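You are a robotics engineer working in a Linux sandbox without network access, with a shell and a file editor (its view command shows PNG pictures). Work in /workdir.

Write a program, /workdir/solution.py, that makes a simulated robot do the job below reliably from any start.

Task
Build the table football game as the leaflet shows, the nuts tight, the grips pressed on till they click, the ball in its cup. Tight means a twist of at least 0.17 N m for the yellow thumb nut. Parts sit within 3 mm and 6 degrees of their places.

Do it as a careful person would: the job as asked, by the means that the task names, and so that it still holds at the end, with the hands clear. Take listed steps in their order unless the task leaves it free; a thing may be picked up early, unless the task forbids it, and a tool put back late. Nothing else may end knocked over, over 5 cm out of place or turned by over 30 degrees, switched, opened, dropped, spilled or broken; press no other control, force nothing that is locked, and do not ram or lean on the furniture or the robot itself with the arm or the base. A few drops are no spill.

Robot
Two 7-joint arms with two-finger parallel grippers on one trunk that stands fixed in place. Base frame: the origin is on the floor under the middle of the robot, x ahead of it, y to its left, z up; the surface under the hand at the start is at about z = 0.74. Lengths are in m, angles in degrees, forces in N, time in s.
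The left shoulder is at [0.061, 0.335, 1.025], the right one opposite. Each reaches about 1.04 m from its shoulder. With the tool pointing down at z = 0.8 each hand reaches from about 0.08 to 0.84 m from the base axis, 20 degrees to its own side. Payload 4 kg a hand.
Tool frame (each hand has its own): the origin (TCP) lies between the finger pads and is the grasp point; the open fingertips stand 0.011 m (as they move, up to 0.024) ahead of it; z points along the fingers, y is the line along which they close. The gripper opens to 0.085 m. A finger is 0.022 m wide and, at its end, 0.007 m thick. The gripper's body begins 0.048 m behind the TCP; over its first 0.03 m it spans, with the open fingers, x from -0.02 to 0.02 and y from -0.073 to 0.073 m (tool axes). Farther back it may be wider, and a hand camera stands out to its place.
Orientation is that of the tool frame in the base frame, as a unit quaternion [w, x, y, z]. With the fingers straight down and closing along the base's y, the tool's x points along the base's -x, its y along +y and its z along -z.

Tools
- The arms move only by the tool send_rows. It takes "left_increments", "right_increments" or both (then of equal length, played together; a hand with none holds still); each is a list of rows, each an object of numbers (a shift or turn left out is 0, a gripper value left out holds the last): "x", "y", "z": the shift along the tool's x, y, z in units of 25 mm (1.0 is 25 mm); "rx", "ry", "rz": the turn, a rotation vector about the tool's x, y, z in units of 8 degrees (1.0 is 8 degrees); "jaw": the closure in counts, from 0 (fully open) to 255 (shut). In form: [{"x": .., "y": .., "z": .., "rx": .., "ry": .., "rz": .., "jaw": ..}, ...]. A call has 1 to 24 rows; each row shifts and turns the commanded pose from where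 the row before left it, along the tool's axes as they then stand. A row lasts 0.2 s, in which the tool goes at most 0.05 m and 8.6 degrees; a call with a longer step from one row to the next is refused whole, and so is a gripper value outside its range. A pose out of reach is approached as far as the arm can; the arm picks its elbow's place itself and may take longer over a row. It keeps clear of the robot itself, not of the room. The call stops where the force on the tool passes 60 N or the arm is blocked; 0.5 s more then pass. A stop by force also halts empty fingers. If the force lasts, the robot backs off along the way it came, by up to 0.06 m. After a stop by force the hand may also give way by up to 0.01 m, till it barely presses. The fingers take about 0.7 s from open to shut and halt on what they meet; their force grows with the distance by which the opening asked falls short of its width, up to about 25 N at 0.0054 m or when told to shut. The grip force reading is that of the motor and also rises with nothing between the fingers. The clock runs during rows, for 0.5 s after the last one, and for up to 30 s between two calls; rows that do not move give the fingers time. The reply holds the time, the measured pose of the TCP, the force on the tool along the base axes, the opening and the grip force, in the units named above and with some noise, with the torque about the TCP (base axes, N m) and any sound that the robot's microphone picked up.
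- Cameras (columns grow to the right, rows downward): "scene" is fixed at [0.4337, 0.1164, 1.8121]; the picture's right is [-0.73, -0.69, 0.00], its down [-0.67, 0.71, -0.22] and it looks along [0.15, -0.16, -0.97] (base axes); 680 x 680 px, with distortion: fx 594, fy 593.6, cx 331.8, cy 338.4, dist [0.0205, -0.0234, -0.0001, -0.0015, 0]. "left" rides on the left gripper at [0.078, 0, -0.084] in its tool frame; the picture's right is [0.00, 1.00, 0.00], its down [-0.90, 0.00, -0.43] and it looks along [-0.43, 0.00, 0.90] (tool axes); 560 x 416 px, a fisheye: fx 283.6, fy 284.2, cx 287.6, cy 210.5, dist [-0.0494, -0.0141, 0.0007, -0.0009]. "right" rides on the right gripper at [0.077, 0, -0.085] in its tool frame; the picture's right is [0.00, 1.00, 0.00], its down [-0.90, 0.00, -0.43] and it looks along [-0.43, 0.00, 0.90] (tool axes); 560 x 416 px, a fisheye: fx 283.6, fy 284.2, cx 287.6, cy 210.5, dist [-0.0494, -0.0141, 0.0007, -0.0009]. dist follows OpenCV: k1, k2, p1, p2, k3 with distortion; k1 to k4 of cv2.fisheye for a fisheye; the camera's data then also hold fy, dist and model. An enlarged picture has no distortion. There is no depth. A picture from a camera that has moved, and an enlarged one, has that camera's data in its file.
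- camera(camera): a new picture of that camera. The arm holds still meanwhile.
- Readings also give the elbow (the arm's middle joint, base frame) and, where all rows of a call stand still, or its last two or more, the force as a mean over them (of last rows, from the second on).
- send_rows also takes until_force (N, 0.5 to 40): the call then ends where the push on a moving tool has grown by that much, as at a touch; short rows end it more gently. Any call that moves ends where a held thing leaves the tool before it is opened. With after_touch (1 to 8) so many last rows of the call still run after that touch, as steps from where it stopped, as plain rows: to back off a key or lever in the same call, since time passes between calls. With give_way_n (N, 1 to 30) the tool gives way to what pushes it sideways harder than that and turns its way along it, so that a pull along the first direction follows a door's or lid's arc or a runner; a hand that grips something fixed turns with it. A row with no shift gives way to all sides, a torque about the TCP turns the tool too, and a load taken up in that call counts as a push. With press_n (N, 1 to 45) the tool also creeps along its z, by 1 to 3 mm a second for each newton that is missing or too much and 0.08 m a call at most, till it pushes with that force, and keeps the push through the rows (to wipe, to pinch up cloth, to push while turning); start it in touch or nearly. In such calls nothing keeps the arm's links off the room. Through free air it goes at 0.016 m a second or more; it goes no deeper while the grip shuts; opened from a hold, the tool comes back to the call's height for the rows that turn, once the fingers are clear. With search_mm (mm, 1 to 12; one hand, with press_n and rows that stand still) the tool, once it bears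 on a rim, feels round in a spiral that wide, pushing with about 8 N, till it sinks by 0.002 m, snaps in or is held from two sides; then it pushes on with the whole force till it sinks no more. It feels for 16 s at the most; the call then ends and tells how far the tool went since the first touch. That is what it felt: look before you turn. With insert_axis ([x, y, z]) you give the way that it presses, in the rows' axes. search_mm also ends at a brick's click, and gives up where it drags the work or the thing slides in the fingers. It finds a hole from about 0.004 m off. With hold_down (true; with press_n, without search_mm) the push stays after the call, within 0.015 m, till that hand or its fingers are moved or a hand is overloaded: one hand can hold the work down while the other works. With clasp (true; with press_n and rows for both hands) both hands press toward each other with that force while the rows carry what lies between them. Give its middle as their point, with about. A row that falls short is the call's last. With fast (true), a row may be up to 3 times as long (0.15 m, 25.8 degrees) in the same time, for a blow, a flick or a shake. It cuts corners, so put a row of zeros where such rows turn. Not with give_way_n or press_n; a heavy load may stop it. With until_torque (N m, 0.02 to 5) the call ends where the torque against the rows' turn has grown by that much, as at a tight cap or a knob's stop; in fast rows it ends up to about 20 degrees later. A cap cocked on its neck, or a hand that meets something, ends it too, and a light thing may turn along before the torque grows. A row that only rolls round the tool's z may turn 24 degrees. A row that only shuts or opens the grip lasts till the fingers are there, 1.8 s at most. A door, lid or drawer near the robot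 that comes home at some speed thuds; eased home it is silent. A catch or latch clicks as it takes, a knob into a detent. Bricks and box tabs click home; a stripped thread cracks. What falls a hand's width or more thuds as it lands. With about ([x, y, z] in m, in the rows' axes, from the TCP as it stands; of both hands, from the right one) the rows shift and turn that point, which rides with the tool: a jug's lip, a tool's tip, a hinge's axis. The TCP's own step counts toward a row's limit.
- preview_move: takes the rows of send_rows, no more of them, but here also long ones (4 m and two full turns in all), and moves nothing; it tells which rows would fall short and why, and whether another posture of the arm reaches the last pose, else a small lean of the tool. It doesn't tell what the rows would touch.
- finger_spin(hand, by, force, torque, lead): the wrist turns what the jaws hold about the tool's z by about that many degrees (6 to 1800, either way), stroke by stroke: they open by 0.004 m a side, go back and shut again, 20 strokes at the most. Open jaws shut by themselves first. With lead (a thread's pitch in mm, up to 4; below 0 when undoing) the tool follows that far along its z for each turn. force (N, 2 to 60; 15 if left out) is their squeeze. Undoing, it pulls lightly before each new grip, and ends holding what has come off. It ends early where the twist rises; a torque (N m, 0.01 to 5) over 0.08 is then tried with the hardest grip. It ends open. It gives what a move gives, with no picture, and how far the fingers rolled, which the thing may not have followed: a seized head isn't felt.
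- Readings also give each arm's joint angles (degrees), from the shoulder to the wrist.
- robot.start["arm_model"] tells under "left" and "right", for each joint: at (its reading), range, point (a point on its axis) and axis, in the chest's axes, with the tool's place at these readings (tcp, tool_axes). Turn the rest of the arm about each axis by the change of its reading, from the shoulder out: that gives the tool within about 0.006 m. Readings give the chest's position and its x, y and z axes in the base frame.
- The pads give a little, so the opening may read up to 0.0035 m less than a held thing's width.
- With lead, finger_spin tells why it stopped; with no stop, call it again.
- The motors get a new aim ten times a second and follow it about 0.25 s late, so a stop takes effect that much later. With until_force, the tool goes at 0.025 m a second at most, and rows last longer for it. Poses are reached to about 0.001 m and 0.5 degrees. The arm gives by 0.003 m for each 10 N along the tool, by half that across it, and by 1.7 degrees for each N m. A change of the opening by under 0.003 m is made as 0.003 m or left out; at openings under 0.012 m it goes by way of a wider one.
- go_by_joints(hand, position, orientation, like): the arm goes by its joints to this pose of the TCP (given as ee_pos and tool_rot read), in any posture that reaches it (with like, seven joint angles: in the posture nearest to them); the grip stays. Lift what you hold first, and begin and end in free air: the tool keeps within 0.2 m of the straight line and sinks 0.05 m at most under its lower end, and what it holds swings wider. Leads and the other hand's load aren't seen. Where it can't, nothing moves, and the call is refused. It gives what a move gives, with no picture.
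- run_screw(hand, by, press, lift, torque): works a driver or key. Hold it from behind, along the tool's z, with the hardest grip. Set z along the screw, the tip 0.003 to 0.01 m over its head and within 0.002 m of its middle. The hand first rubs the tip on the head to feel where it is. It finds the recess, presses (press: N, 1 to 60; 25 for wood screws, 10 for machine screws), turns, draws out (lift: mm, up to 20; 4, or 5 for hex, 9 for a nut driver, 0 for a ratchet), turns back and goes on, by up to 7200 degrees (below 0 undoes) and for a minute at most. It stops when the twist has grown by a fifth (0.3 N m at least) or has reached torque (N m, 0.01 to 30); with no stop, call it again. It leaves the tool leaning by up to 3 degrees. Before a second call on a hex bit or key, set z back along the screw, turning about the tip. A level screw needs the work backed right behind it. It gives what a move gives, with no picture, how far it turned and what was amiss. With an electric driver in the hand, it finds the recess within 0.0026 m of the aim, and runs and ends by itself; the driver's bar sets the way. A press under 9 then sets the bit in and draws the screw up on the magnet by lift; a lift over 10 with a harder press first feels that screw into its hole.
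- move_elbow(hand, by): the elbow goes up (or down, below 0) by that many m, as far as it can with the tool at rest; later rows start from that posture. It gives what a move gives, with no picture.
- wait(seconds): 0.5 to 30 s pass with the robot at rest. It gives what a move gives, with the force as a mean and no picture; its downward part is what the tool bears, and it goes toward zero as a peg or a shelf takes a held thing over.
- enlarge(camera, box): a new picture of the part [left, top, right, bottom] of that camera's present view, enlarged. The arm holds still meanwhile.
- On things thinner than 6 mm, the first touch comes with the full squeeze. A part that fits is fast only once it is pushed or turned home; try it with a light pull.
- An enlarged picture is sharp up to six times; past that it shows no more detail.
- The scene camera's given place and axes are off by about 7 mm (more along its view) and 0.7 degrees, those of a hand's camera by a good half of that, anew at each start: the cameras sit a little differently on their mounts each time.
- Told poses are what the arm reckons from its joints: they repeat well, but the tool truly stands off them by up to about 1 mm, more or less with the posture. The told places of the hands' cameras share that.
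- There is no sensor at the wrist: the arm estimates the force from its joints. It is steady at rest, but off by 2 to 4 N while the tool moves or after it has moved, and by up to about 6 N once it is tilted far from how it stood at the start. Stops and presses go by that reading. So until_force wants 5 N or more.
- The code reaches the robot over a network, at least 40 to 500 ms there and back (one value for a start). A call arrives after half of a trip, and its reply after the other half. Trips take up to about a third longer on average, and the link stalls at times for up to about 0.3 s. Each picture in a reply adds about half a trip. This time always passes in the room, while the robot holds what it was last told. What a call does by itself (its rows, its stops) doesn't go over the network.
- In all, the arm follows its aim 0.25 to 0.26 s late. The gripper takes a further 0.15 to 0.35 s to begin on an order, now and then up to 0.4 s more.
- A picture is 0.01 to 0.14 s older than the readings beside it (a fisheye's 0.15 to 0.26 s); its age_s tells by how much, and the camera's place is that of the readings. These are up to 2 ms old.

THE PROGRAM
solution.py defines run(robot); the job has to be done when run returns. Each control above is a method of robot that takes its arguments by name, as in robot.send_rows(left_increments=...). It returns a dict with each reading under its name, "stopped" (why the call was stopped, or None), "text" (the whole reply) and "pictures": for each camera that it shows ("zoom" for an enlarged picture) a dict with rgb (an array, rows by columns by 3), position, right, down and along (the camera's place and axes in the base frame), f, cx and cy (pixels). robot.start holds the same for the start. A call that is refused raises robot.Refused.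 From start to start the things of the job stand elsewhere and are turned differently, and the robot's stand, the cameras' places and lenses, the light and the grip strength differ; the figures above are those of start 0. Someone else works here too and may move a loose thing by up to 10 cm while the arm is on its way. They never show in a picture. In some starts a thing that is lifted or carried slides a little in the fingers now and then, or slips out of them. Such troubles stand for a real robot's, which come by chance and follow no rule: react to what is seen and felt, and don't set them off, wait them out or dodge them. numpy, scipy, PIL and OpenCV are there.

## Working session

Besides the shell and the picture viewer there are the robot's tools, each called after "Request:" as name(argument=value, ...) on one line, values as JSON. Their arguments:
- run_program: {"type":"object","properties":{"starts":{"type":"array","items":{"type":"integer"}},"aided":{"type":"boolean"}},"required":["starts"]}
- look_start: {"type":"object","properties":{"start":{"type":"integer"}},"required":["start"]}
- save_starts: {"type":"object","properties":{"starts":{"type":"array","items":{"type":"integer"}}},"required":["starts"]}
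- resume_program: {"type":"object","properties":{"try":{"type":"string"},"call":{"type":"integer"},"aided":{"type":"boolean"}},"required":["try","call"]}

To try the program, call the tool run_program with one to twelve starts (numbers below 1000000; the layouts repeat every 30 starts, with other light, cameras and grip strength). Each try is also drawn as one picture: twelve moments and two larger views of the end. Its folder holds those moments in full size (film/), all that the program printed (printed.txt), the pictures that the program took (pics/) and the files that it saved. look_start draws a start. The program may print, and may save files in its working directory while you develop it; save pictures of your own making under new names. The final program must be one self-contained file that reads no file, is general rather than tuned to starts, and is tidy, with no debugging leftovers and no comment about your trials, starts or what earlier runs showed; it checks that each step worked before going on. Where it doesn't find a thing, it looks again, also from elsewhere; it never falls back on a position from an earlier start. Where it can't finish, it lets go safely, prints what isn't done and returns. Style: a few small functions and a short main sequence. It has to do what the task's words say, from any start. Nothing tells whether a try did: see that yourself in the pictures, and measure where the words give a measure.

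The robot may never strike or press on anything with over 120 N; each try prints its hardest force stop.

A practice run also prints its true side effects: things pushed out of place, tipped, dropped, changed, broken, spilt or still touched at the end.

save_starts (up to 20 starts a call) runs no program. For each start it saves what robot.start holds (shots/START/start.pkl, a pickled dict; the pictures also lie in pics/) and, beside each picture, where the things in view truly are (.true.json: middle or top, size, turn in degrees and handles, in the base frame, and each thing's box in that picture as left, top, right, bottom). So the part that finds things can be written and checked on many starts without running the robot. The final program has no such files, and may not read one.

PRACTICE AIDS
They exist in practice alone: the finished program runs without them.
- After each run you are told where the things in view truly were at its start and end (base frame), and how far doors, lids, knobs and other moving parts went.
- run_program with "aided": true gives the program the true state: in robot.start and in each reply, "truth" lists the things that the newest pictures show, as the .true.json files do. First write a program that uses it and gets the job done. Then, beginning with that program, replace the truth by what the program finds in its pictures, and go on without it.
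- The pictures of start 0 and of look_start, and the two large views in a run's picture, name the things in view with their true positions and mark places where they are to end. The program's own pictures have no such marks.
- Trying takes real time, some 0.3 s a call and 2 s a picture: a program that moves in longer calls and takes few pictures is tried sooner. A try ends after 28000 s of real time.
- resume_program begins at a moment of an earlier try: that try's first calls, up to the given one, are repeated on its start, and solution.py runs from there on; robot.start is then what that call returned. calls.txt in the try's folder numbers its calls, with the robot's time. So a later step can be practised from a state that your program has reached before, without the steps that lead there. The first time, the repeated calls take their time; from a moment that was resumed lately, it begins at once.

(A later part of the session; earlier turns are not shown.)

```bash
cd /workdir/dev; cat e_shop.py
```

```text
# ---------------------------------------------------------------- the work table

WIDE = [90, 0, 470, 380]
LOW, HIGH = np.array([0.28, -0.76]), np.array([1.06, 0.88])
SIZE = tuple(np.ceil((HIGH - LOW) / CELL).astype(int))
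CLEAR, UNDER = TABLE + 0.115, TABLE + 0.04


class Shop:
    """The arms, the parts and what is known of where they are."""

    def __init__(self, robot):
        self.robot = robot
        self.arms = {side: Arm(robot, side) for side in ("left", "right")}
        self.parts = kit()
        self.cabinet, self.rack = Part("cabinet", cabinet_shape()), Part("rack", rack_shape())
        self.top, self.backdrop, self.retries = None, None, 0
        self.stock()

    def stock(self):
        """The rack's shape takes in what is still in it."""
        self.rack.shape = rack_shape() + [solid for part in self.parts if part.berth is not None for solid in placed(part.shape, part.berth)]

    def loose(self):
        return [part for part in self.parts if part.seat is None and part.berth is None]

    def solids(self, *but):
        return [solid for part in [self.cabinet, self.rack] + self.loose() if part not in but for solid in part.solids()]

    def heights(self, *but):
        return np.maximum(footprint(self.solids(*but), LOW, SIZE), self.backdrop)

    def use(self, side):
        """The arm on that side, with the other one out of its way."""
        for arm in self.arms.values():
            if arm.side != side:
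                park(arm)
        return self.arms[side]

    def variation(self):
        """Between -1 and 1, and different after each mishap, so that a new look is taken from elsewhere."""
        return wrap(0.76 * self.retries, 2.0)


def cells(points):
    return tuple(np.clip(np.round((np.asarray(points)[..., :2] - LOW) / CELL).astype(int), 0, np.array(SIZE) - 1).T)


def overhead(arm, pose):
    """The pose raised till hand and load clear everything, and drawn in till the arm reaches it."""
    lowest = apply(pose, hand_points(0))[:, 2].min()
    if arm.load:
        lowest = min(lowest, corners_of(placed(arm.load.shape, pose @ arm.held))[:, 2].min())
    raised = shift(z=max(0, CLEAR - lowest + (steepness(pose) / 2500 if arm.load else 0.05))) @ pose
    options = (shift(*part * (arm.shoulder - pose[:3, 3])[:2]) @ raised for part in np.arange(0, 0.4, 0.01))
    return next((option for option in options if arm.posture(option, 16, 2) is not None), raised)


def travel(arm, target):
    """Go to a pose; unless it is close by, over the top of everything."""
    distance, angle = gap(arm.aim, target)
    over = [overhead(arm, pose) for pose in (arm.aim, target) if distance > 0.012 or angle > 8]
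    if over and arm.load is None and abs(arm.joints[2] + 20) > 25 and arm.posture(over[1], 0, 0) is not None:
        arm.move(over[0])
        over = [] if arm.swing(over[1]) else over[1:]
    arm.move(*over, target)
    distance, angle = gap(arm.pose, target)
    show(arm, "SHORT", distance > 0.005 or angle > 2.5)
    if distance > 0.015 or angle > 6:
        arm.barred.append(target)
        raise Trouble(f"the {arm.side} hand doesn't get there")


def park(arm):
    rest = downward([0.38, 0.55 * arm.sign, 1.02])
    if gap(arm.pose, rest)[0] > 0.02:
        travel(arm, rest)


def spread(arm):
    """Rise clear of everything and open the fingers, so that they hide little."""
    if arm.opening < 0.08:
        arm.move(overhead(arm, arm.aim))
        arm.jaws(85)


def sidestep(arm, count=1):
    """Move the camera a little, which also takes it out of a glare."""
    way = turn(z=70 * (1 - count))[:3, :3] @ (arm.aim[:3, 1] * [1, 1, 0])
    travel(arm, overhead(arm, shift(*0.07 * way * np.sign(way @ (arm.shoulder - arm.aim[:3, 3]))) @ arm.aim))


def framing(arm, solids, margin):
    """The square of the hand camera's fisheye picture that holds these solids."""
    points = apply(inv(arm.pose @ arm.camera @ arm.mount), corners_of(solids))
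    across = np.linalg.norm(points[:, :2], axis=1, keepdims=True) + 1e-9
    angle = np.arctan2(across, points[:, 2:])
    pixels = points[:, :2] / across * angle * (1 + arm.lens["dist"][0] * angle ** 2) * arm.lens["f"]
    pixels = np.clip(pixels + [arm.lens["cx"], arm.lens["cy"]], WIDE[:2], WIDE[2:])
    size = int(np.clip(np.ptp(pixels, axis=0).max() + 2 * margin, 130, 380))
    left, top = np.clip((pixels.min(0) + pixels.max(0) - size) // 2, WIDE[:2], np.subtract(WIDE[2:], size)).astype(int).tolist()
    return [left, top, left + size, top + size]


def look(arm, at=None, margin=25):
    """A view from the hand's camera: one enlarged on some solids, or a wide one in which the load counts as hidden."""
    picture = arm.robot.enlarge(camera=arm.side, box=framing(arm, at, margin) if at else WIDE)["pictures"]["zoom"]
    arm.pose = camera_pose(picture) @ inv(arm.camera)
    load = masked(placed(arm.load.shape, arm.held)) if arm.load and not at else []
    return View(picture, arm.balance, arm.mount, placed(hand_shape(1000 * arm.opening) + load, arm.pose))


# ---------------------------------------------------------------- surveying and searching

NEEDED, SURE = {"goal": 0.25, "grip": 0.25, "ball": 0.2}, 0.4


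def locate(shop, part, plan, anyhow=False):
    """The quality and pose of the best match for the part where nothing else is known to be.

    It is sought standing on the table or, with anyhow, lying in any way on anything.
    """
    around, anyhow = shop.solids(part), anyhow and part.seats
    table = (shop.top * (shop.backdrop < TABLE + 0.05))[cells(plan.grid)].T * (plan.grid[..., 0] < (1.04 if anyhow else 0.96))
    tops = {TABLE: table * (grown(footprint(around, plan.low, plan.size), 0.004) == 0)}
    if anyhow:
        near = grown(footprint(shop.cabinet.solids() + shop.rack.solids(), plan.low, plan.size), 0.02) > 0
        tops.update({TABLE + height: near for height in ((0.012, 0.046, 0.062) if part.kind == "ball" else (0.012, 0.062, 0.076))})
    guesses = [guess for lie in (part.lies + part.hangs if anyhow else part.lies[:1]) for height, allowed in tops.items()
               if allowed.any() for guess in plan.matches(part, lie, height, allowed, 2 if anyhow else 3)]
    results = settle(part, plan.views, guesses, around)
    tilted = rummage(part, plan.views, results, around) if anyhow and part.kind != "ball" else [(0.0, None)]
    log("locate", part.name, *results[:3], "tilted", *tilted[:2])
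    quality, pose = results[0] if results[0][0] > 0.85 * tilted[0][0] else tilted[0]
    return quality, pose if quality > NEEDED.get(part.kind, 0.15) else None


def scan(shop, side):
    """Views of this arm's half of the table."""
    arm, views = shop.use(side), []
    spread(arm)
    for x, y, lean in ((0.5, 0.47 + 0.05 * arm.sign, 0), (0.7, 0.42, -20), (0.7, 0.15, -20), (0.5, 0.12, 0)):
        travel(arm, overhead(arm, downward([x, y * arm.sign + 0.06 * shop.variation(), 1.0], 15 * shop.variation(), lean)))
        views.append(look(arm))
    return views


def calibrate(shop, arm, views, spot):
    """Find how the camera sits on its mount, from views of the cabinet with the hand turned."""
    views, pose, mount = list(views), shop.cabinet.pose, arm.mount
    for aside, yaw in ((0, 120), (0, 30), (0, -60), (0.12, -120)):
        travel(arm, overhead(arm, downward(np.add(spot, [0, aside * arm.sign, 0]), yaw * arm.sign)))
        views.append(look(arm))
    for search in (0.012, 0.004):
        pose, share, change = fit(views, shop.cabinet.shape, pose, FLAT, shop.solids(shop.cabinet), search, [5, 5, 5, 0.5, 0.5, 0.5])
        mount = mount @ change
    log("calibrate", arm.side, share, pose, mount)
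    if share > 0.85 * arm.fitness:
        shop.cabinet.pose, arm.mount, arm.fitness = pose, mount, share


def map_table(shop, plan):
    """Find the table's top and the things on it, and heights to keep over for what stands at its back."""
    bare = cv2.morphologyEx((plan.layer("table", TABLE) > 0.6).astype(np.uint8), cv2.MORPH_OPEN, np.ones((7, 7)))
    patches = cv2.findContours(bare, cv2.RETR_EXTERNAL, cv2.CHAIN_APPROX_SIMPLE)[0]
    outline = np.vstack([patch for patch in patches if cv2.contourArea(patch) > 0.08 * max(map(cv2.contourArea, patches))])
    shop.top = cv2.fillConvexPoly(np.zeros_like(bare), np.round(cv2.boxPoints(cv2.minAreaRect(outline))).astype(np.int32), 1)
    for part in [shop.rack] + sorted(shop.loose(), key=lambda part: ["bar", "goal", "rail", "grip", "nut"].index(part.kind)):
        part.pose = locate(shop, part, plan)[1]
    strange = (1 - bare) * shop.top * (plan.grid[..., 0] > 0.82) * (grown(shop.heights(), 0.02) == 0)
    strange = cv2.morphologyEx(strange, cv2.MORPH_OPEN, np.ones((15, 15)))
    shop.backdrop = strange * (TABLE + 0.02 + 1.5 * clearance(strange))


def survey(shop):
    """Tune both hands' cameras to the light and to their mounts, and map the table."""
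    shop.top, shop.backdrop, views = np.ones(SIZE, np.uint8), np.zeros(SIZE, np.float32), []
    for side in ("right", "left"):
        arm = shop.arms[side]
        arm.balance = np.ones(3)
        own = scan(shop, side)
        arm.balance = table_colour(own[1])
        for view in own:
            view.rgb /= arm.balance / arm.balance.mean()
        if shop.cabinet.pose is None:
            shop.cabinet.pose = locate(shop, shop.cabinet, Plan(own, (0.4, -0.3), (0.96, 0.4)))[1]
        need(shop.cabinet)
        calibrate(shop, arm, own, [0.6, 0.03, 0.95])
        views += own
    map_table(shop, Plan(views, LOW, HIGH))
    need(shop.rack, *shop.loose())


def study(shop, part, near):
    """Look at a place from three sides; gives the quality and pose of the best match for the part there."""
    point, reach = np.clip(near[:2, 3], [0.42, -0.64], [0.95, 0.72]), 0.11 + radius(part.shape)
    arm, views = shop.use("left" if point[1] > 0 else "right"), []
    bearing = np.degrees(np.arctan2(*(point - arm.shoulder[:2])[::-1]))
    square = placed([("hidden", np.array([[x, y, 0] for x in (-reach, reach) for y in (-reach, reach)]))], shift(*point, TABLE + 0.03))
    spread(arm)
    for yaw in np.array([-100, 0, 100]) + 25 * shop.variation():
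        poses = [shift(*point, TABLE) @ turn(z=bearing) @ turn(y=-lean) @ downward([0, 0, 0.17 + 0.3 * reach], yaw) @ shift(x=0.04)
                 for lean in range(0, 50, 8)]
        travel(arm, overhead(arm, next((pose for pose in poses if arm.posture(pose) is not None), poses[0])))
        views.append(look(arm, square, 0))
    return locate(shop, part, Plan(views, point - reach, point + reach, shop.solids()), anyhow=True)


def need(*things):
    for thing in things:
        if thing.pose is None:
            raise Trouble(f"the {thing.name} isn't found")


def review(shop):
    """Look over the table again, and search for what isn't where it should be: near there, or else anywhere."""
    views, things = scan(shop, "left") + scan(shop, "right"), [shop.cabinet, shop.rack] + shop.loose()
    for thing in things:
        quality = thing.pose is not None and settle(thing, views, [thing.pose], shop.solids(thing), turns=1)[0][0]
        log("review", thing.name, quality)
        if quality < 0.25:
            thing.lose()
    for thing in (thing for thing in things if thing.pose is None):
        finds = [(0.0, None) if thing.last is None else study(shop, thing, thing.last)]
        if finds[0][0] < SURE and (guess := locate(shop, thing, Plan(views, LOW, HIGH, shop.solids()), anyhow=True)[1]) is not None:
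            finds.append(study(shop, thing, guess))
        thing.pose = max(finds, key=lambda find: find[0])[1]


# ---------------------------------------------------------------- choosing grasps and places

class Room:
    """Rates poses of an arm by reach and by the room left round the fingers, which may reach under the rods."""

    def __init__(self, arm, shop, solids, care=1.0, back=0.09):
        low = [solid for solid in solids if solid[1][:, 2].min() < UNDER]
        maps = [np.maximum(np.maximum(footprint(some, LOW, SIZE), shop.backdrop), TABLE) for some in (low, solids)]
        self.layers = [(np.dstack([grown(heights, by) for heights in maps]), care * cost)
                       for by, cost in ((0, np.inf), (0.002, 6), (0.006, 2), (0.012, 0.5))]
        self.arm, self.back = arm, back

    def cost(self, tool, opening, steepest=STEEPEST):
        if steepness(tool) > steepest:
            return np.inf
        points = apply(tool, hand_points(opening))
        under = cells(points) + ((points[:, 2] > UNDER) * 1,)
        cost = next((cost for layer, cost in self.layers if (layer[under] > points[:, 2]).any()), 0) + steepness(tool) / 30
        for pose, bend, margin in ((tool, 22, 8), (tool @ shift(z=-self.back), 10, 4), (shift(z=0.06) @ tool, 10, 4)):
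            barred = any(np.less(gap(pose, other), (0.03, 20)).all() for other in self.arm.barred)
            if cost == np.inf or barred or (joints := self.arm.posture(pose, bend, margin)) is None:
                return np.inf
            cost += ((joints[6] / 150) ** 4 + (joints[5] / 110) ** 12 + (15 / joints[3]) ** 2) / 3
        return cost


def wide(grasp):
    """The opening with which a grasp is begun where there is room."""
    return 85 if grasp.width > 60 else grasp.width + 14


def entering(room, tool, grasp):
    """The cost of beginning a grasp and the opening for it, which is narrow only if it has to be."""
    cost = room.cost(tool, wide(grasp))
    return (cost, wide(grasp)) if cost < np.inf else (8 + room.cost(tool, grasp.width + 7), grasp.width + 7)


class Stop:
    """Poses in which a part may be left, each with an effort, and the best of them for each grasp; it is taken from the first."""

    def __init__(self, part, poses, rate):
        poses = [(effort, pose @ twist) for effort, pose in poses for twist in part.twists] or [(np.inf, np.eye(4))]
        table = np.array([[effort + rate(pose @ grasp.tool, grasp) for grasp in part.grasps] for effort, pose in poses])
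        self.costs, self.poses = table.min(0), [poses[index][1] for index in table.argmin(0)]
        self.taking = table[:len(part.twists)].min(0)

    def to(self, other):
        return (self.taking + other.costs).min()


def spots(shop, part, arm):
    """Places on the bare table within reach and out of the cabinet's way, the roomiest and nearest first."""
    inside, bare = clearance(shop.top), clearance(shop.heights(part) == 0)
    room = np.minimum(np.minimum(bare, inside + 0.012), np.minimum(clearance(1 - reserved(shop)) + 0.012, 0.04))
    room[(inside < 0.014) | (reserved(shop) > 0)] = 0
    grid = np.moveaxis(np.indices(SIZE), 0, -1) * CELL + LOW
    near = (np.linalg.norm(grid - arm.shoulder[:2], axis=2) < 0.67) * (grid[..., 1] * arm.sign > -0.05) * (np.abs(grid[..., 1]) < 0.6)
    distance, found = np.linalg.norm(grid - part.pose[:2, 3], axis=2), []
    lying = np.degrees(np.arctan2(part.pose[1, 0], part.pose[0, 0]))
    for yaw in np.arange(0, 180, 15) if part.kind == "rail" else lying + np.arange(0, 360, 45):
        around = cv2.erode(room, stamp(placed(part.shape, part.lies[0]), yaw))
        score = np.where(near & (around > 0.012), around - 0.04 * distance - 2e-5 * abs(wrap(yaw - lying, 180 if part.kind == "rail" else 360)), -np.inf)
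        cell = np.unravel_index(score.argmax(), SIZE)
        if np.isfinite(score[cell]):
            found.append((score[cell], shift(*grid[cell], TABLE) @ turn(z=yaw)))
    return [spot for _, spot in sorted(found, key=lambda spot: -spot[0])][:8]


def table_stops(shop, part, arm, lies):
    room, places = Room(arm, shop, shop.solids(part)), spots(shop, part, arm)
    ways = [(0, np.eye(4))] + [(7, drop) for drop in part.drops]
    return [Stop(part, [(effort + 0.1 * rank, spot @ way @ lie) for effort, way in ways], lambda tool, grasp: room.cost(tool, wide(grasp)))
            for lie in lies for rank, spot in enumerate(places)]


def route(shop, part, ends):
    """The first leg of the easiest way to one of the stops that ends(arm) gives, with rests on the table if need be.

    Gives the arm, the grasp, the part's poses at both ends of the leg and whether that is all of the way, or None.
    """
    for arm in sorted(shop.arms.values(), key=lambda arm: arm.side != part.side):
        room, goals = Room(arm, shop, shop.solids(part)), ends(arm)
        start = Stop(part, [(0, part.pose)], lambda tool, grasp: entering(room, tool, grasp)[0])
        for lies in ((), part.lies[:1], part.lies) if start.costs.min() < np.inf else ():
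            stops = goals + (table_stops(shop, part, arm, lies) if lies else [])
            onward = [0 if stop in goals else np.inf for stop in stops]
            for _ in range(3):
                onward = [min([own] + [5 + stop.to(other) + rest for other, rest in zip(stops, onward)]) for stop, own in zip(stops, onward)]
            cost, stop = min(((start.to(stop) + rest, stop) for stop, rest in zip(stops, onward)), key=lambda way: way[0], default=(np.inf, None))
            if cost < np.inf:
                best = (start.costs + stop.costs).argmin()
                log("route", part.name, arm.side, cost, part.grasps[best].width, start.poses[best] @ part.grasps[best].tool, stop.poses[best] @ part.grasps[best].tool, stop in goals)
                return arm, part.grasps[best], start.poses[best], stop.poses[best], stop in goals
    return None


# ---------------------------------------------------------------- picking and putting

def upright_round(part):
    return part.kind == "ball" or part.kind == "nut" and abs(part.pose[2, 2]) > 0.95


def inspect(shop, arm, part):
    """Look closely at where the part lies, again from elsewhere while it is in doubt."""
    views = []
    for needed in (0.4, 0.25, 0.8 * NEEDED.get(part.kind, 0.15)):
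        if views:
            sidestep(arm, len(views))
        views.append(look(arm, part.solids()))
        results = settle(part, views, [part.pose], shop.solids(part), ROUND if upright_round(part) else FLAT, 0.005, 1 if upright_round(part) else None)
        quality, pose = results[0]
        log("inspect", part.name, quality, results[1][0], pose, gap(part.pose, pose) if pose is not None else None)
        if quality > needed:
            part.pose = pose
            return
    if shop.rack.pose is not None and gap(shop.rack.pose, part.pose)[0] < 0.12:
        shop.rack.lose()
    part.lose()
    raise Trouble(f"the {part.name} isn't where it was")


def sight_load(arm):
    """How well the load is seen in the fingers and how it has moved there; it is taken to have slid only if that is plain."""
    shape = placed(arm.load.shape, arm.held)
    view = look(arm, placed(shape, arm.pose), 35)
    seen = arm.pose @ shift(*np.median(arm.skews, 0))
    poses = [fit([view], shape, seen, freedom, search=0.005)[0] for freedom in ([2, 0.5] + [0.01] * 4, [4, 0.5, 3, 0.01, 4, 0.01])]
    shifted, slid = ((view.agreement(placed(shape, pose)), inv(seen) @ pose) for pose in poses)
    log("hold", arm.load.name, view.agreement(placed(shape, seen)), shifted[0], slid[0], shifted[1][:3, 3] * 1000, slid[1][:3, 3] * 1000, rotvec(slid[1])[1], true_hold(arm), np.median(arm.skews, 0) * 1000)
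    plain = slid[0] > shifted[0] + 0.1 and (abs(slid[1][2, 3]) > 0.0018 or abs(rotvec(slid[1])[1]) > 2.5)
    return slid if plain else shifted


def inspect_hold(arm, fresh=False):
    """Allow for where the load sits in the fingers. An offset that fresh grasps keep showing is the camera's own skew."""
    if arm.load.kind == "ball":
        return
    quality, change = sight_load(arm)
    if quality < 0.35:
        sidestep(arm)
        quality, change = sight_load(arm)
    distance, angle = gap(np.eye(4), change)
    if fresh and angle < 0.5:
        skew = np.median(arm.skews, 0)
        arm.skews.append(skew + change[:3, 3])
        change = shift(*skew - np.median(arm.skews, 0)) @ change
    if quality > 0.3:
        arm.held = change @ arm.held
    if quality <= 0.3 or distance > 0.005 or angle > 5:
        raise Trouble(f"the {arm.load.name} has slid in the fingers")


def grab(arm, part, grasp):
    """Go down over the part and shut the fingers on it."""
    tool = part.pose @ grasp.tool @ shift(z=-0.004 * (part.kind == "ball"))
    travel(arm, tool @ shift(z=-0.09))
    part.lose()
    arm.check(arm.move(tool, until_force=8), f"no way down to the {part.name}")
    arm.trim(tool)
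    if np.linalg.norm(arm.force) > 13:
        raise Trouble(f"the fingers bear on something by the {part.name}")
    if part.kind == "ball":
        arm.jaws(23)
        arm.move(arm.aim @ shift(z=0.008), step=0.001, until_force=5)
        show(arm, "rim")
    arm.jaws(0)
    log("grasp", part.name, arm.opening, grasp.width)
    if not -4.5 < 1000 * arm.opening - grasp.width < 2:
        raise Trouble(f"the fingers missed the {part.name}")
    held, centred = inv(arm.pose) @ part.last, inv(grasp.tool)
    arm.load, arm.held, arm.source = part, shift(held[0, 3] - centred[0, 3], 0, held[2, 3] - centred[2, 3]) @ centred, part.last


def pick(shop, arm, part, grasp, planned):
    """Lift the part; tells False, and leaves it, if from close by or by its width it turns out to lie otherwise."""
    shop.use(arm.side).jaws(entering(Room(arm, shop, shop.solids(part)), planned @ grasp.tool, grasp)[1])
    travel(arm, planned @ grasp.tool @ shift(z=-0.09))
    part.pose = planned
    inspect(shop, arm, part)
    if gap(planned, part.pose)[1] > 20:
        return False
    grab(arm, part, grasp)
    if part.kind == "rail" and abs(narrower := grasp.width - 1000 * arm.opening) > 1:
        release(arm)
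        part.pose = mm(z=narrower / 2) @ arm.source @ turn(x=90)
        return False
    arm.check(arm.move(shift(z=0.06) @ arm.aim, until_force=15), f"the {part.name} isn't lifted")
    inspect_hold(arm, fresh=True)
    return True


def release(arm, by=9):
    """Open the fingers by so many mm and draw them back."""
    part, arm.load = arm.load, None
    part.last = arm.pose @ arm.held
    arm.jaws(1000 * arm.opening + (4 if part.kind == "ball" else by))
    arm.move(arm.aim @ shift(z=-0.06))


def touch_down(arm, pose):
    """Lower the load to a pose, keeping the hand off the table; gives how far above that it came to bear on something."""
    tool = pose @ inv(arm.held)
    spare = apply(tool, hand_points(round(1000 * arm.opening) + 14))[:, 2].min() - TABLE
    travel(arm, shift(z=0.06) @ tool)
    arm.move(shift(z=-min(0.006, spare - 0.0005)) @ tool, until_force=6)
    show(arm, "set down")
    return arm.pose[2, 3] - tool[2, 3]


def set_down(shop, arm, pose):
    """Leave the load on the table, and look for it there if it had to fall a little."""
    part, short = arm.load, touch_down(arm, pose)
    if short > 0.012:
        raise Trouble(f"something is in the way of the {part.name}")
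    release(arm, 14)
    falls = short > 0.004 or corners_of(placed(part.shape, pose))[:, 2].min() > TABLE + 0.002
    part.pose = study(shop, part, pose)[1] if falls else pose
    need(part)


def lying_on(shop, area):
    """The loose parts that lie on these cells of the table, the tallest first."""
    parts = [part for part in shop.loose() if part.pose is not None and corners_of(part.solids())[:, 2].min() < TABLE + 0.005
             and (area * footprint(part.solids(), LOW, SIZE)).any()]
    return sorted(parts, key=lambda part: -corners_of(part.solids())[:, 2].max())


def aside(shop, part):
    return lambda arm: table_stops(shop, part, arm, part.lies[:1])


def over(shop, part, above):
    """The cells where other things reach higher than the part's foot: those clear above it, or the rest."""
    foot, top = np.percentile(corners_of(part.solids())[:, 2], [0, 100])
    solids = [(colour, corners) for colour, corners in shop.solids(part)
              if corners[:, 2].max() > foot + 0.003 and (corners[:, 2].min() > top) == above]
    return footprint(solids, LOW, SIZE) > 0


def way_out(shop, part):
    """The shift along the ground that brings the part most into the open and into reach, or None."""
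    walls, own = over(shop, part, False) | (shop.top == 0), np.argwhere(footprint(part.solids(), LOW, SIZE))
    room = np.minimum(clearance(~(walls | over(shop, part, True))), 0.045)

    def rate(way):
        under = cells(LOW + own * CELL + way[:2])
        far = min(np.linalg.norm((part.pose[:3, 3] + way - arm.shoulder)[:2]) for arm in shop.arms.values())
        return walls[under].sum(), room[under].min() - 0.1 * np.linalg.norm(way) - 0.5 * max(0, far - 0.68)

    (touching, score), best = rate(np.zeros(3)), None
    for spin in spins(15):
        for way in np.arange(0.008, 0.1, 0.004)[:, None] * spin[:3, 0]:
            hits, value = rate(way)
            if hits > touching:
                break
            if value > score + 0.001:
                score, best = value, way
    return best


def slide_out(shop, part):
    """Press on a part that the fingers can't get round and slide it into the open; tells whether there was a way."""
    corners, way = corners_of(part.solids()), way_out(shop, part)
    if way is None or corners[:, 2].min() > TABLE + 0.016:
        return False
    tops = [np.r_[solid.mean(0)[:2], solid[:, 2].max()] for _, solid in part.solids()]
    middle = max(tops, key=lambda top: top[2] - 0.5 * np.linalg.norm((top - corners.mean(0))[:2])) - 0.003 * way / np.linalg.norm(way)
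    reach = 0.014 * part.pose[:3, 0] * [1, 1, 0] * (part.kind not in ("nut", "ball"))
    options, bearing = [], np.degrees(np.arctan2(way[1], way[0]))
    for arm in shop.arms.values():
        room = Room(arm, shop, shop.solids(part))
        for aside, aslant, lean, yaw in product((0, -1, 1), range(0, 360, 45), (0, 15, 25, 35, 48), range(0, 360, 90)):
            tool = turn(z=bearing + aslant) @ turn(y=lean) @ downward([0, 0, 0], yaw)
            tips = apply(tool, corners_of(hand_shape(0)[:2]))
            tool = shift(*middle + aside * reach - tips[tips[:, 2] < tips[:, 2].min() + 0.0003].mean(0)) @ tool
            options.append((room.cost(tool, 0) + room.cost(shift(*way) @ tool, 0) + 3 * abs(aside) + aslant / 1e4, arm, tool))
    cost, arm, tool = min(options, key=lambda option: option[0])
    log("slide", part.name, way * 1000, cost, arm.side, tool)
    if cost == np.inf:
        return False
    shop.use(arm.side).jaws(0)
    travel(arm, tool @ shift(z=-0.07))
    part.lose()
    arm.move(tool @ shift(z=0.004), until_force=5)
    show(arm, "pressed")
    arm.push(-0.002 * UP)
    show(arm, "pressed")
    arm.move(shift(*way) @ arm.aim, step=0.004, until_force=25)
    show(arm, "slid")
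    arm.move(arm.aim @ shift(z=-0.07))
    part.pose = study(shop, part, shift(*way) @ part.last)[1]
    log("slid to", part.last, part.pose)
    need(part)
    return True


def unblock(shop, part):
    """Make room for the fingers: put a neighbour aside, or slide it or the part away; tells whether there was a way."""
    others = [other for other in lying_on(shop, grown(footprint(part.solids(), LOW, SIZE), 0.03)) if other is not part]
    for other in others:
        if route(shop, other, aside(shop, other)):
            set_down(shop, *fetch(shop, other, aside(shop, other)))
            return True
    return any(slide_out(shop, thing) for thing in [part] + others)


def fetch(shop, part, ends):
    """Take the part in a grasp that suits one of the ends; gives the arm and the pose that it is bound for."""
    for _ in range(8):
        covered = (over(shop, part, True) * footprint(part.solids(), LOW, SIZE)).any()
        leg = None if covered else route(shop, part, ends)
        if leg is None and not unblock(shop, part):
            break
        if leg is not None:
            arm, grasp, start, end, last = leg
            if pick(shop, arm, part, grasp, start):
                if last:
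                    return arm, end
                set_down(shop, arm, end)
    part.lose()
    raise Trouble(f"no way is found to move the {part.name}")
```

```bash
cd /workdir/dev; cat f_steps.py z_run.py
```

```text
# ---------------------------------------------------------------- making room

def work_place(shop):
    """Where both hands reach all of the cabinet from straight above."""
    edge = LOW[0] + CELL * shop.top[:, cells([0.5, -0.06])[1]].argmax()
    yaw = heading(shop.cabinet.pose)
    return shift(max(0.51, edge + 0.078), -0.058, TABLE) @ turn(z=yaw + wrap(90 - yaw, 180))


def drag_path(start, end):
    """Poses of the cabinet on its way; it turns only once it has left its neighbours."""
    spin = wrap(heading(end) - heading(start))
    return [shift(*start[:3, 3] * (1 - part) + end[:3, 3] * part) @ turn(z=heading(start) + spin * max(0, part - 0.15) / 0.85)
            for part in np.linspace(0, 1, 14)]


def reserved(shop):
    """The cells that the cabinet, its rods and the fingers round it will need."""
    end = work_place(shop)
    solids = [solid for pose in drag_path(shop.cabinet.pose, end) for solid in placed(shop.cabinet.shape, pose)]
    solids += placed([box("hidden", (-125, 125), (-200, 200), (0, 1)), box("hidden", (-190, 190), (-110, 110), (0, 1))], end)
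    return grown((footprint(solids, LOW, SIZE) > 0).astype(np.uint8), 0.016)


def clear_way(shop):
    """Put aside what lies where the cabinet will go; tells whether there was anything."""
    parts = lying_on(shop, reserved(shop))
    for part in parts:
        set_down(shop, *fetch(shop, part, aside(shop, part)))
    return bool(parts)


def overview(shop, arm, yaw):
    """A view of all of the cabinet, with the hand turned about so."""
    poses = [overhead(arm, downward([*shop.cabinet.pose[:2, 3], TABLE + 0.18], part * yaw) @ shift(x=-0.05)) for part in (1, 0.8, 0)]
    travel(arm, next((pose for pose in poses if arm.posture(pose, 10, 4) is not None), poses[-1]))
    return look(arm)


def sight_cabinet(shop, views):
    cabinet, bare = shop.cabinet, cabinet_shape()
    log_before = cabinet.pose
    for search in (0.012, 0.003):
        around = shop.solids(cabinet) + cabinet.solids()[len(bare):]
        cabinet.pose, share, _ = fit(views, bare, cabinet.pose, FLAT, around, search)
    log("cabinet", share, cabinet.pose, (inv(log_before) @ cabinet.pose)[:3, 3] * 1000, rotvec(inv(log_before) @ cabinet.pose)[2])
    if share < 0.45:
        cabinet.lose()
        raise Trouble("the cabinet isn't where it was")


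def drag(shop):
    """Pull the cabinet to the work place by the wall that leads the way."""
    cabinet = shop.cabinet
    path = drag_path(cabinet.pose, work_place(shop))
    way = (path[-1] - path[0])[:2, 3] / gap(path[0], path[-1])[0]
    grasps = pinches([(x, y, 52) for x in (-65, 65) for y in (-86, 86)], 12, 14, leans=(0,))
    grasps += pinches([(x, y, 52) for x in (-146, 146) for y in (-52, 52)], 12, 14, 90, leans=(0,))
    options = []
    for arm in shop.arms.values():
        room = Room(arm, shop, shop.solids(cabinet))
        for grasp in grasps:
            levers = [(pose @ grasp.tool - pose)[:2, 3] for pose in path]
            astray = np.mean([np.linalg.norm(lever / np.linalg.norm(lever) - way) for lever in levers])
            options.append((sum(room.cost(pose @ grasp.tool, 30) for pose in path[::6]) / 3 + 3 * astray, arm, grasp))
    cost, arm, grasp = min(options, key=lambda option: option[0])
    log("drag", cost, arm.side, grasp.tool, path[0], path[-1])
    if cost == np.inf:
        raise Trouble("the cabinet is out of reach")
    shop.use(arm.side).jaws(28)
    travel(arm, cabinet.pose @ grasp.tool @ shift(z=-0.09))
    sight_cabinet(shop, [look(arm)])
    cabinet.lose()
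    arm.check(arm.move(cabinet.last @ grasp.tool, until_force=8), "no way down to the cabinet's wall")
    arm.jaws(0)
    if not 0.008 < arm.opening < 0.016:
        raise Trouble("the fingers missed the cabinet's wall")
    arm.move(*[pose @ grasp.tool for pose in path], step=0.008, until_force=30)
    cabinet.last = arm.pose @ inv(grasp.tool)
    arm.jaws(28)
    arm.move(arm.aim @ shift(z=-0.06))
    cabinet.pose = study(shop, cabinet, cabinet.last)[1]
    need(cabinet)


def make_room(shop):
    """Bring the cabinet to the work place, unless it is there, and fit the cameras to it anew."""
    drags = 0
    for near, square in ((0.02, 8), (0.01, 4), (0.012, 5)):
        distance, angle = gap(shop.cabinet.pose, work_place(shop))
        if distance < near and angle < square:
            break
        for _ in range(3):
            if clear_way(shop):
                review(shop)
                need(shop.cabinet)
        drag(shop)
        drags += 1
    for side in shop.arms if drags else ():
        calibrate(shop, shop.use(side), [], shop.cabinet.pose[:3, 3] + 0.17 * UP)


# ---------------------------------------------------------------- mounting

def free_seats(shop, part):
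    taken = [other.seat for other in shop.parts if other.seat is not None and other.kind == part.kind]
    return [seat for seat in part.seats if not any(np.allclose(seat, other) for other in taken)]


def seating(shop, part, arm):
    """The stop at the part's free seats; a rod that lies on its side may go in askew, to be righted there."""
    bare = placed(cabinet_shape(), shop.cabinet.pose) + shop.rack.solids()
    room = Room(arm, shop, bare, care=0.15, back=max(0.06, part.entry + 0.025))
    steepest = {"nut": 1, "rod": 35}.get(part.kind, 22)
    slants = [(0, np.eye(4))] + [(10, turn(x=roll)) for roll in (-60, 60) if part.kind == "rod"]
    poses = [(effort, shop.cabinet.pose @ seat @ slanted) for seat in free_seats(shop, part) for effort, slanted in slants]

    def rate(tool, grasp):
        inward = (shop.cabinet.pose - tool)[:2, 3]
        cost = room.cost(tool, grasp.width + 4, steepest) + 0.3 * (1 - tool[:2, 0] @ inward / (np.linalg.norm(inward) + 0.03))
        if part.kind == "grip" and cost < np.inf:
            outward = -np.sign(inward @ shop.cabinet.pose[:2, 1]) * shop.cabinet.pose[:3, 1]
            cost += room.cost(shift(*0.045 * outward) @ tool, grasp.width + 4)
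        return cost + (grasp.width == 42)
    return [Stop(part, poses, rate)]


def bring(shop, part):
    """Take the part; gives the arm and the pose in the cabinet that it is bound for."""
    arm, pose = fetch(shop, part, lambda arm: seating(shop, part, arm))
    return arm, inv(shop.cabinet.pose) @ pose


def aim_at(shop, arm, place, height):
    """Look at the cabinet from above and from over a place in it, and at the load."""
    hover = shift(z=height) @ shop.cabinet.pose @ place @ inv(arm.held)
    above = overview(shop, arm, heading(hover))
    travel(arm, hover)
    sight_cabinet(shop, [above, look(arm)])
    inspect_hold(arm)
    travel(arm, shift(z=height) @ shop.cabinet.pose @ place @ inv(arm.held))


def feel_in(arm, start, home, slack, backing=None):
    """Push the load from a start till the tool is home; where it bears too soon, try again a little to each side."""
    way = (home - start)[:3, 3] / gap(start, home)[0]
    across = np.cross(way, home[:3, 1])
    for count in range(26):
        offset = turn(*way * 137.5 * count)[:3, :3] @ across * 0.0007 * np.sqrt(count) / np.linalg.norm(across)
        if count:
            arm.move(shift(*offset) @ start)
        if count and backing:
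            backing.regain(arm.reply)
        arm.move(shift(*offset + 0.003 * way) @ home, step=0.002, until_force=8 if count else 6)
        short = (home - arm.pose)[:3, 3] @ way
        log("feel", count, 1000 * short, 1000 * (arm.pose[:3, 3] - home[:3, 3]), arm.force, backing.pose if backing else "")
        if short < slack:
            return True
    return False


def lower(shop, arm, place, proud=0.0):
    """Set the load down into a place, or so far proud of it."""
    part, slack = arm.load, {"goal": 0.04, "ball": 0.007}.get(arm.load.kind, 0.002)
    aim_at(shop, arm, place, part.entry + 0.025)
    above, home = (shift(z=height) @ shop.cabinet.pose @ place @ inv(arm.held) for height in (part.entry + 0.004, proud))
    arm.check(arm.move(above, until_force=7), f"no way down with the {part.name}")
    arm.trim(above)
    if not feel_in(arm, above, home, slack):
        shop.cabinet.lose()
        raise Trouble(f"the {part.name} doesn't go in")


def take_seat(shop, part, pose):
    """Count the part as mounted if this pose is at one of its seats; a rod may swing a little there."""
    twists = [turn(x=roll) for roll in (-2.5, 0, 2.5)] if part.kind == "rod" else part.twists
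    for seat in free_seats(shop, part):
        misses = [gap(shop.cabinet.pose @ seat @ twist, pose) for twist in twists]
        if any(distance < 0.003 and (angle < 5 or part.kind == "ball") for distance, angle in misses):
            part.seat, part.pose = seat, None
            shop.cabinet.shape = shop.cabinet.shape + placed(part.shape, seat)
            return True
    return False


def leave(shop, arm, place):
    """Let go of the load and see that it sits in its seat."""
    part = arm.load
    release(arm)
    close, *views = look(arm, placed(part.shape, part.last)), look(arm), overview(shop, arm, heading(arm.aim))
    for view in views:
        view.blind += masked(placed(part.shape, part.last))
    sight_cabinet(shop, views)
    pose, around = shop.cabinet.pose @ place, shop.solids()
    if part.kind == "ball":
        quality = tint(close.rgb[close.draw(placed(part.shape, pose) + around) == COLOURS.index("bright")], "white").mean() - 0.3
    else:
        pose = fit([close], part.shape, pose, [3, 3, 0.3, 5 if part.kind == "rod" else 0.5, 0.5, 2], around, 0.004)[0]
        quality = close.agreement(placed(part.shape, pose), around)
    log("seated", part.name, quality, (inv(shop.cabinet.pose @ place) @ pose)[:3, 3] * 1000, rotvec(inv(shop.cabinet.pose @ place) @ pose))
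    if quality < 0.3 or not take_seat(shop, part, pose):
        raise Trouble(f"the {part.name} isn't seen to sit right")


def fasten(shop, arm, place):
    """Let go of a load that has been felt or heard to be fast in its place."""
    part = arm.load
    take_seat(shop, part, shop.cabinet.pose @ place)
    release(arm)


def mount(shop, part):
    if not take_seat(shop, part, part.pose):
        arm, place = bring(shop, part)
        lower(shop, arm, place)
        leave(shop, arm, place)


def spin(arm, by, **options):
    """Turn the load till it is tight or off, or has gone round by about so much; gives how far it went."""
    rolled = 0
    while abs(rolled) < abs(by):
        arm.take(arm.robot.finger_spin(hand=arm.side, by=np.sign(by) * 1800, lead=np.sign(by) * PITCH, **options))
        arm.aim, rolled = arm.pose, rolled + max(abs(arm.reply["fingers rolled"]), 30)
        show(arm, "spin")
        if arm.reply["stopped"]:
            break
    return rolled


PITCH, SNUG, TIGHT = 1.0, 0.3, 0.22


def screw_nut(shop, part):
    """Run a nut down till it is snug or, if the fingers slip before that, at least tight."""
    arm, place = bring(shop, part)
    lower(shop, arm, place, 0.006)
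    if (inv(shop.cabinet.pose @ place) @ arm.pose @ arm.held)[2, 3] < 0.004:
        raise Trouble("the thumb nut misses its stud")
    rolled = spin(arm, 2400, torque=SNUG)
    if not arm.reply["stopped"]:
        rolled += spin(arm, 900, torque=TIGHT)
    ending = arm.reply["stopped"] or ""
    log("rolled", rolled, ending)
    if "torque asked" in ending and rolled > 1800:
        return fasten(shop, arm, place)
    if "nothing" in ending:
        part.last, arm.load = arm.pose @ arm.held, None
    else:
        spin(arm, -rolled - 720)
        arm.jaws(0)
    raise Trouble("the thumb nut doesn't run down its stud")


def back_rod(shop, arm, rod):
    """Set the hand's shut fingers behind the rod's plain end; gives the poses on its way back."""
    room, home = Room(arm, shop, shop.solids(shop.cabinet)), shop.cabinet.pose @ rod.seat
    stops = [grasp.tool for grasp in pinches([(-123, 0, 0)], 0, 10, rolls=(-35, -25, 25, 35), leans=(0,))]
    stop = min((stop for stop in stops if (home @ stop)[1, 2] * arm.sign < 0), key=lambda stop: room.cost(home @ mm(x=-20) @ stop, 0))
    behind = home @ mm(x=-20) @ stop
    log("back", room.cost(behind, 0), behind)
    arm.jaws(0)
    travel(arm, shift(z=0.05) @ behind)
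    arm.check(arm.move(behind, home @ stop, until_force=8), f"no way to the end of the {rod.name}")
    arm.trim(home @ stop)
    show(arm, "rod backed")
    return behind, shift(z=0.05) @ behind


def squeeze(arm, other, axis):
    """Push both hands toward each other, a little at a time, until the grip clicks."""
    aims = arm.aim, other.aim
    for hand, way in [(arm, -0.003), (other, 0.003)] * 8:
        if clicked(arm, other):
            break
        hand.push(way * axis)
        log("squeeze", hand.side, hand.pose, hand.force)
        if hand.reply["stopped"] or abs(hand.force @ axis) > 32:
            break
    for part in (0.3, 0.5, 1):
        for hand, aim in zip((arm, other), aims):
            hand.push(part * (aim[:3, 3] - hand.aim[:3, 3]))


def clicked(*arms):
    return any(sound in arm.sounds for arm in arms for sound in ("snap", "click"))


def press_grip(shop, part):
    arm, place = bring(shop, part)
    other = next(hand for hand in shop.arms.values() if hand is not arm)
    rod = min((rod for rod in shop.parts if rod.kind == "rod"), key=lambda rod: abs(rod.seat[0, 3] - place[0, 3]))
    aim_at(shop, arm, place @ mm(x=45), 0.04)
    clear, near, home = (shop.cabinet.pose @ place @ mm(x=out) @ inv(arm.held) for out in (45, 27, 0))
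    arm.check(arm.move(clear, near, until_force=8), f"no way to the tip of the {rod.name}")
    arm.trim(near)
    away, axis = back_rod(shop, other, rod), (shop.cabinet.pose @ place)[:3, 0]
    arm.sounds = other.sounds = ""
    if feel_in(arm, near, shift(*0.004 * axis) @ home, 0.005, other):
        squeeze(arm, other, axis)
    if not clicked(arm, other):
        arm.move(near, clear, step=0.004, until_force=15)
        other.move(*away)
        shop.cabinet.lose()
        raise Trouble(f"the {part.name} doesn't click")
    arm.trim(home)
    fasten(shop, arm, place)
    other.move(*away)


# ---------------------------------------------------------------- the job

def let_go(shop):
    """Leave both hands empty and clear; a load goes back to where it was taken from."""
    for arm in shop.arms.values():
        if arm.load is None:
            arm.jaws(1000 * arm.opening + 10)
        if arm.aim[2, 3] < CLEAR + 0.03 and not arm.move(shift(z=0.06) @ arm.aim, until_force=12) and arm.load:
            release(arm)
    for arm in shop.arms.values():
        if arm.load is not None:
            touch_down(shop.use(arm.side), arm.source)
            release(arm)


def prepare(shop, part):
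    """Have the cabinet at the work place, and count the part out of the rack if it is in it."""
    need(shop.cabinet, shop.rack)
    make_room(shop)
    if part.berth is not None:
        need(shop.rack)
        part.pose, part.berth = shop.rack.pose @ part.berth, None
        shop.stock()
    need(part)


def persist(shop, part):
    """Mount a part; after a mishap, let go, look for what is lost and begin again."""
    job = {"nut": screw_nut, "grip": press_grip}.get(part.kind, mount)
    for attempt in range(8):
        try:
            if attempt:
                let_go(shop)
            if shop.rack.pose is None and shop.rack.last is None:
                survey(shop)
                save(shop, "survey")
            elif attempt:
                review(shop)
            if part.seat is None:
                prepare(shop, part)
                job(shop, part)
            return True
        except (Trouble, ValueError, cv2.error, shop.robot.Refused) as trouble:
            print(f"{part.name}: {trouble}")
            log("TROUBLE", trouble)
            strict(trouble)
            shop.retries += 1
    return False
def stand_clear(shop):
    for _ in range(3):
        try:
            let_go(shop)
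            shop.use("left")
            return park(shop.arms["left"])
        except (Trouble, shop.robot.Refused) as trouble:
            print(f"standing clear: {trouble}")


def run(robot):
    shop = Shop(robot)
    for part in shop.parts:
        if not persist(shop, part):
            break
    stand_clear(shop)
    missing = [part.name for part in shop.parts if part.seat is None]
    print("Not mounted: " + ", ".join(missing) if missing else "The game is built.")
```

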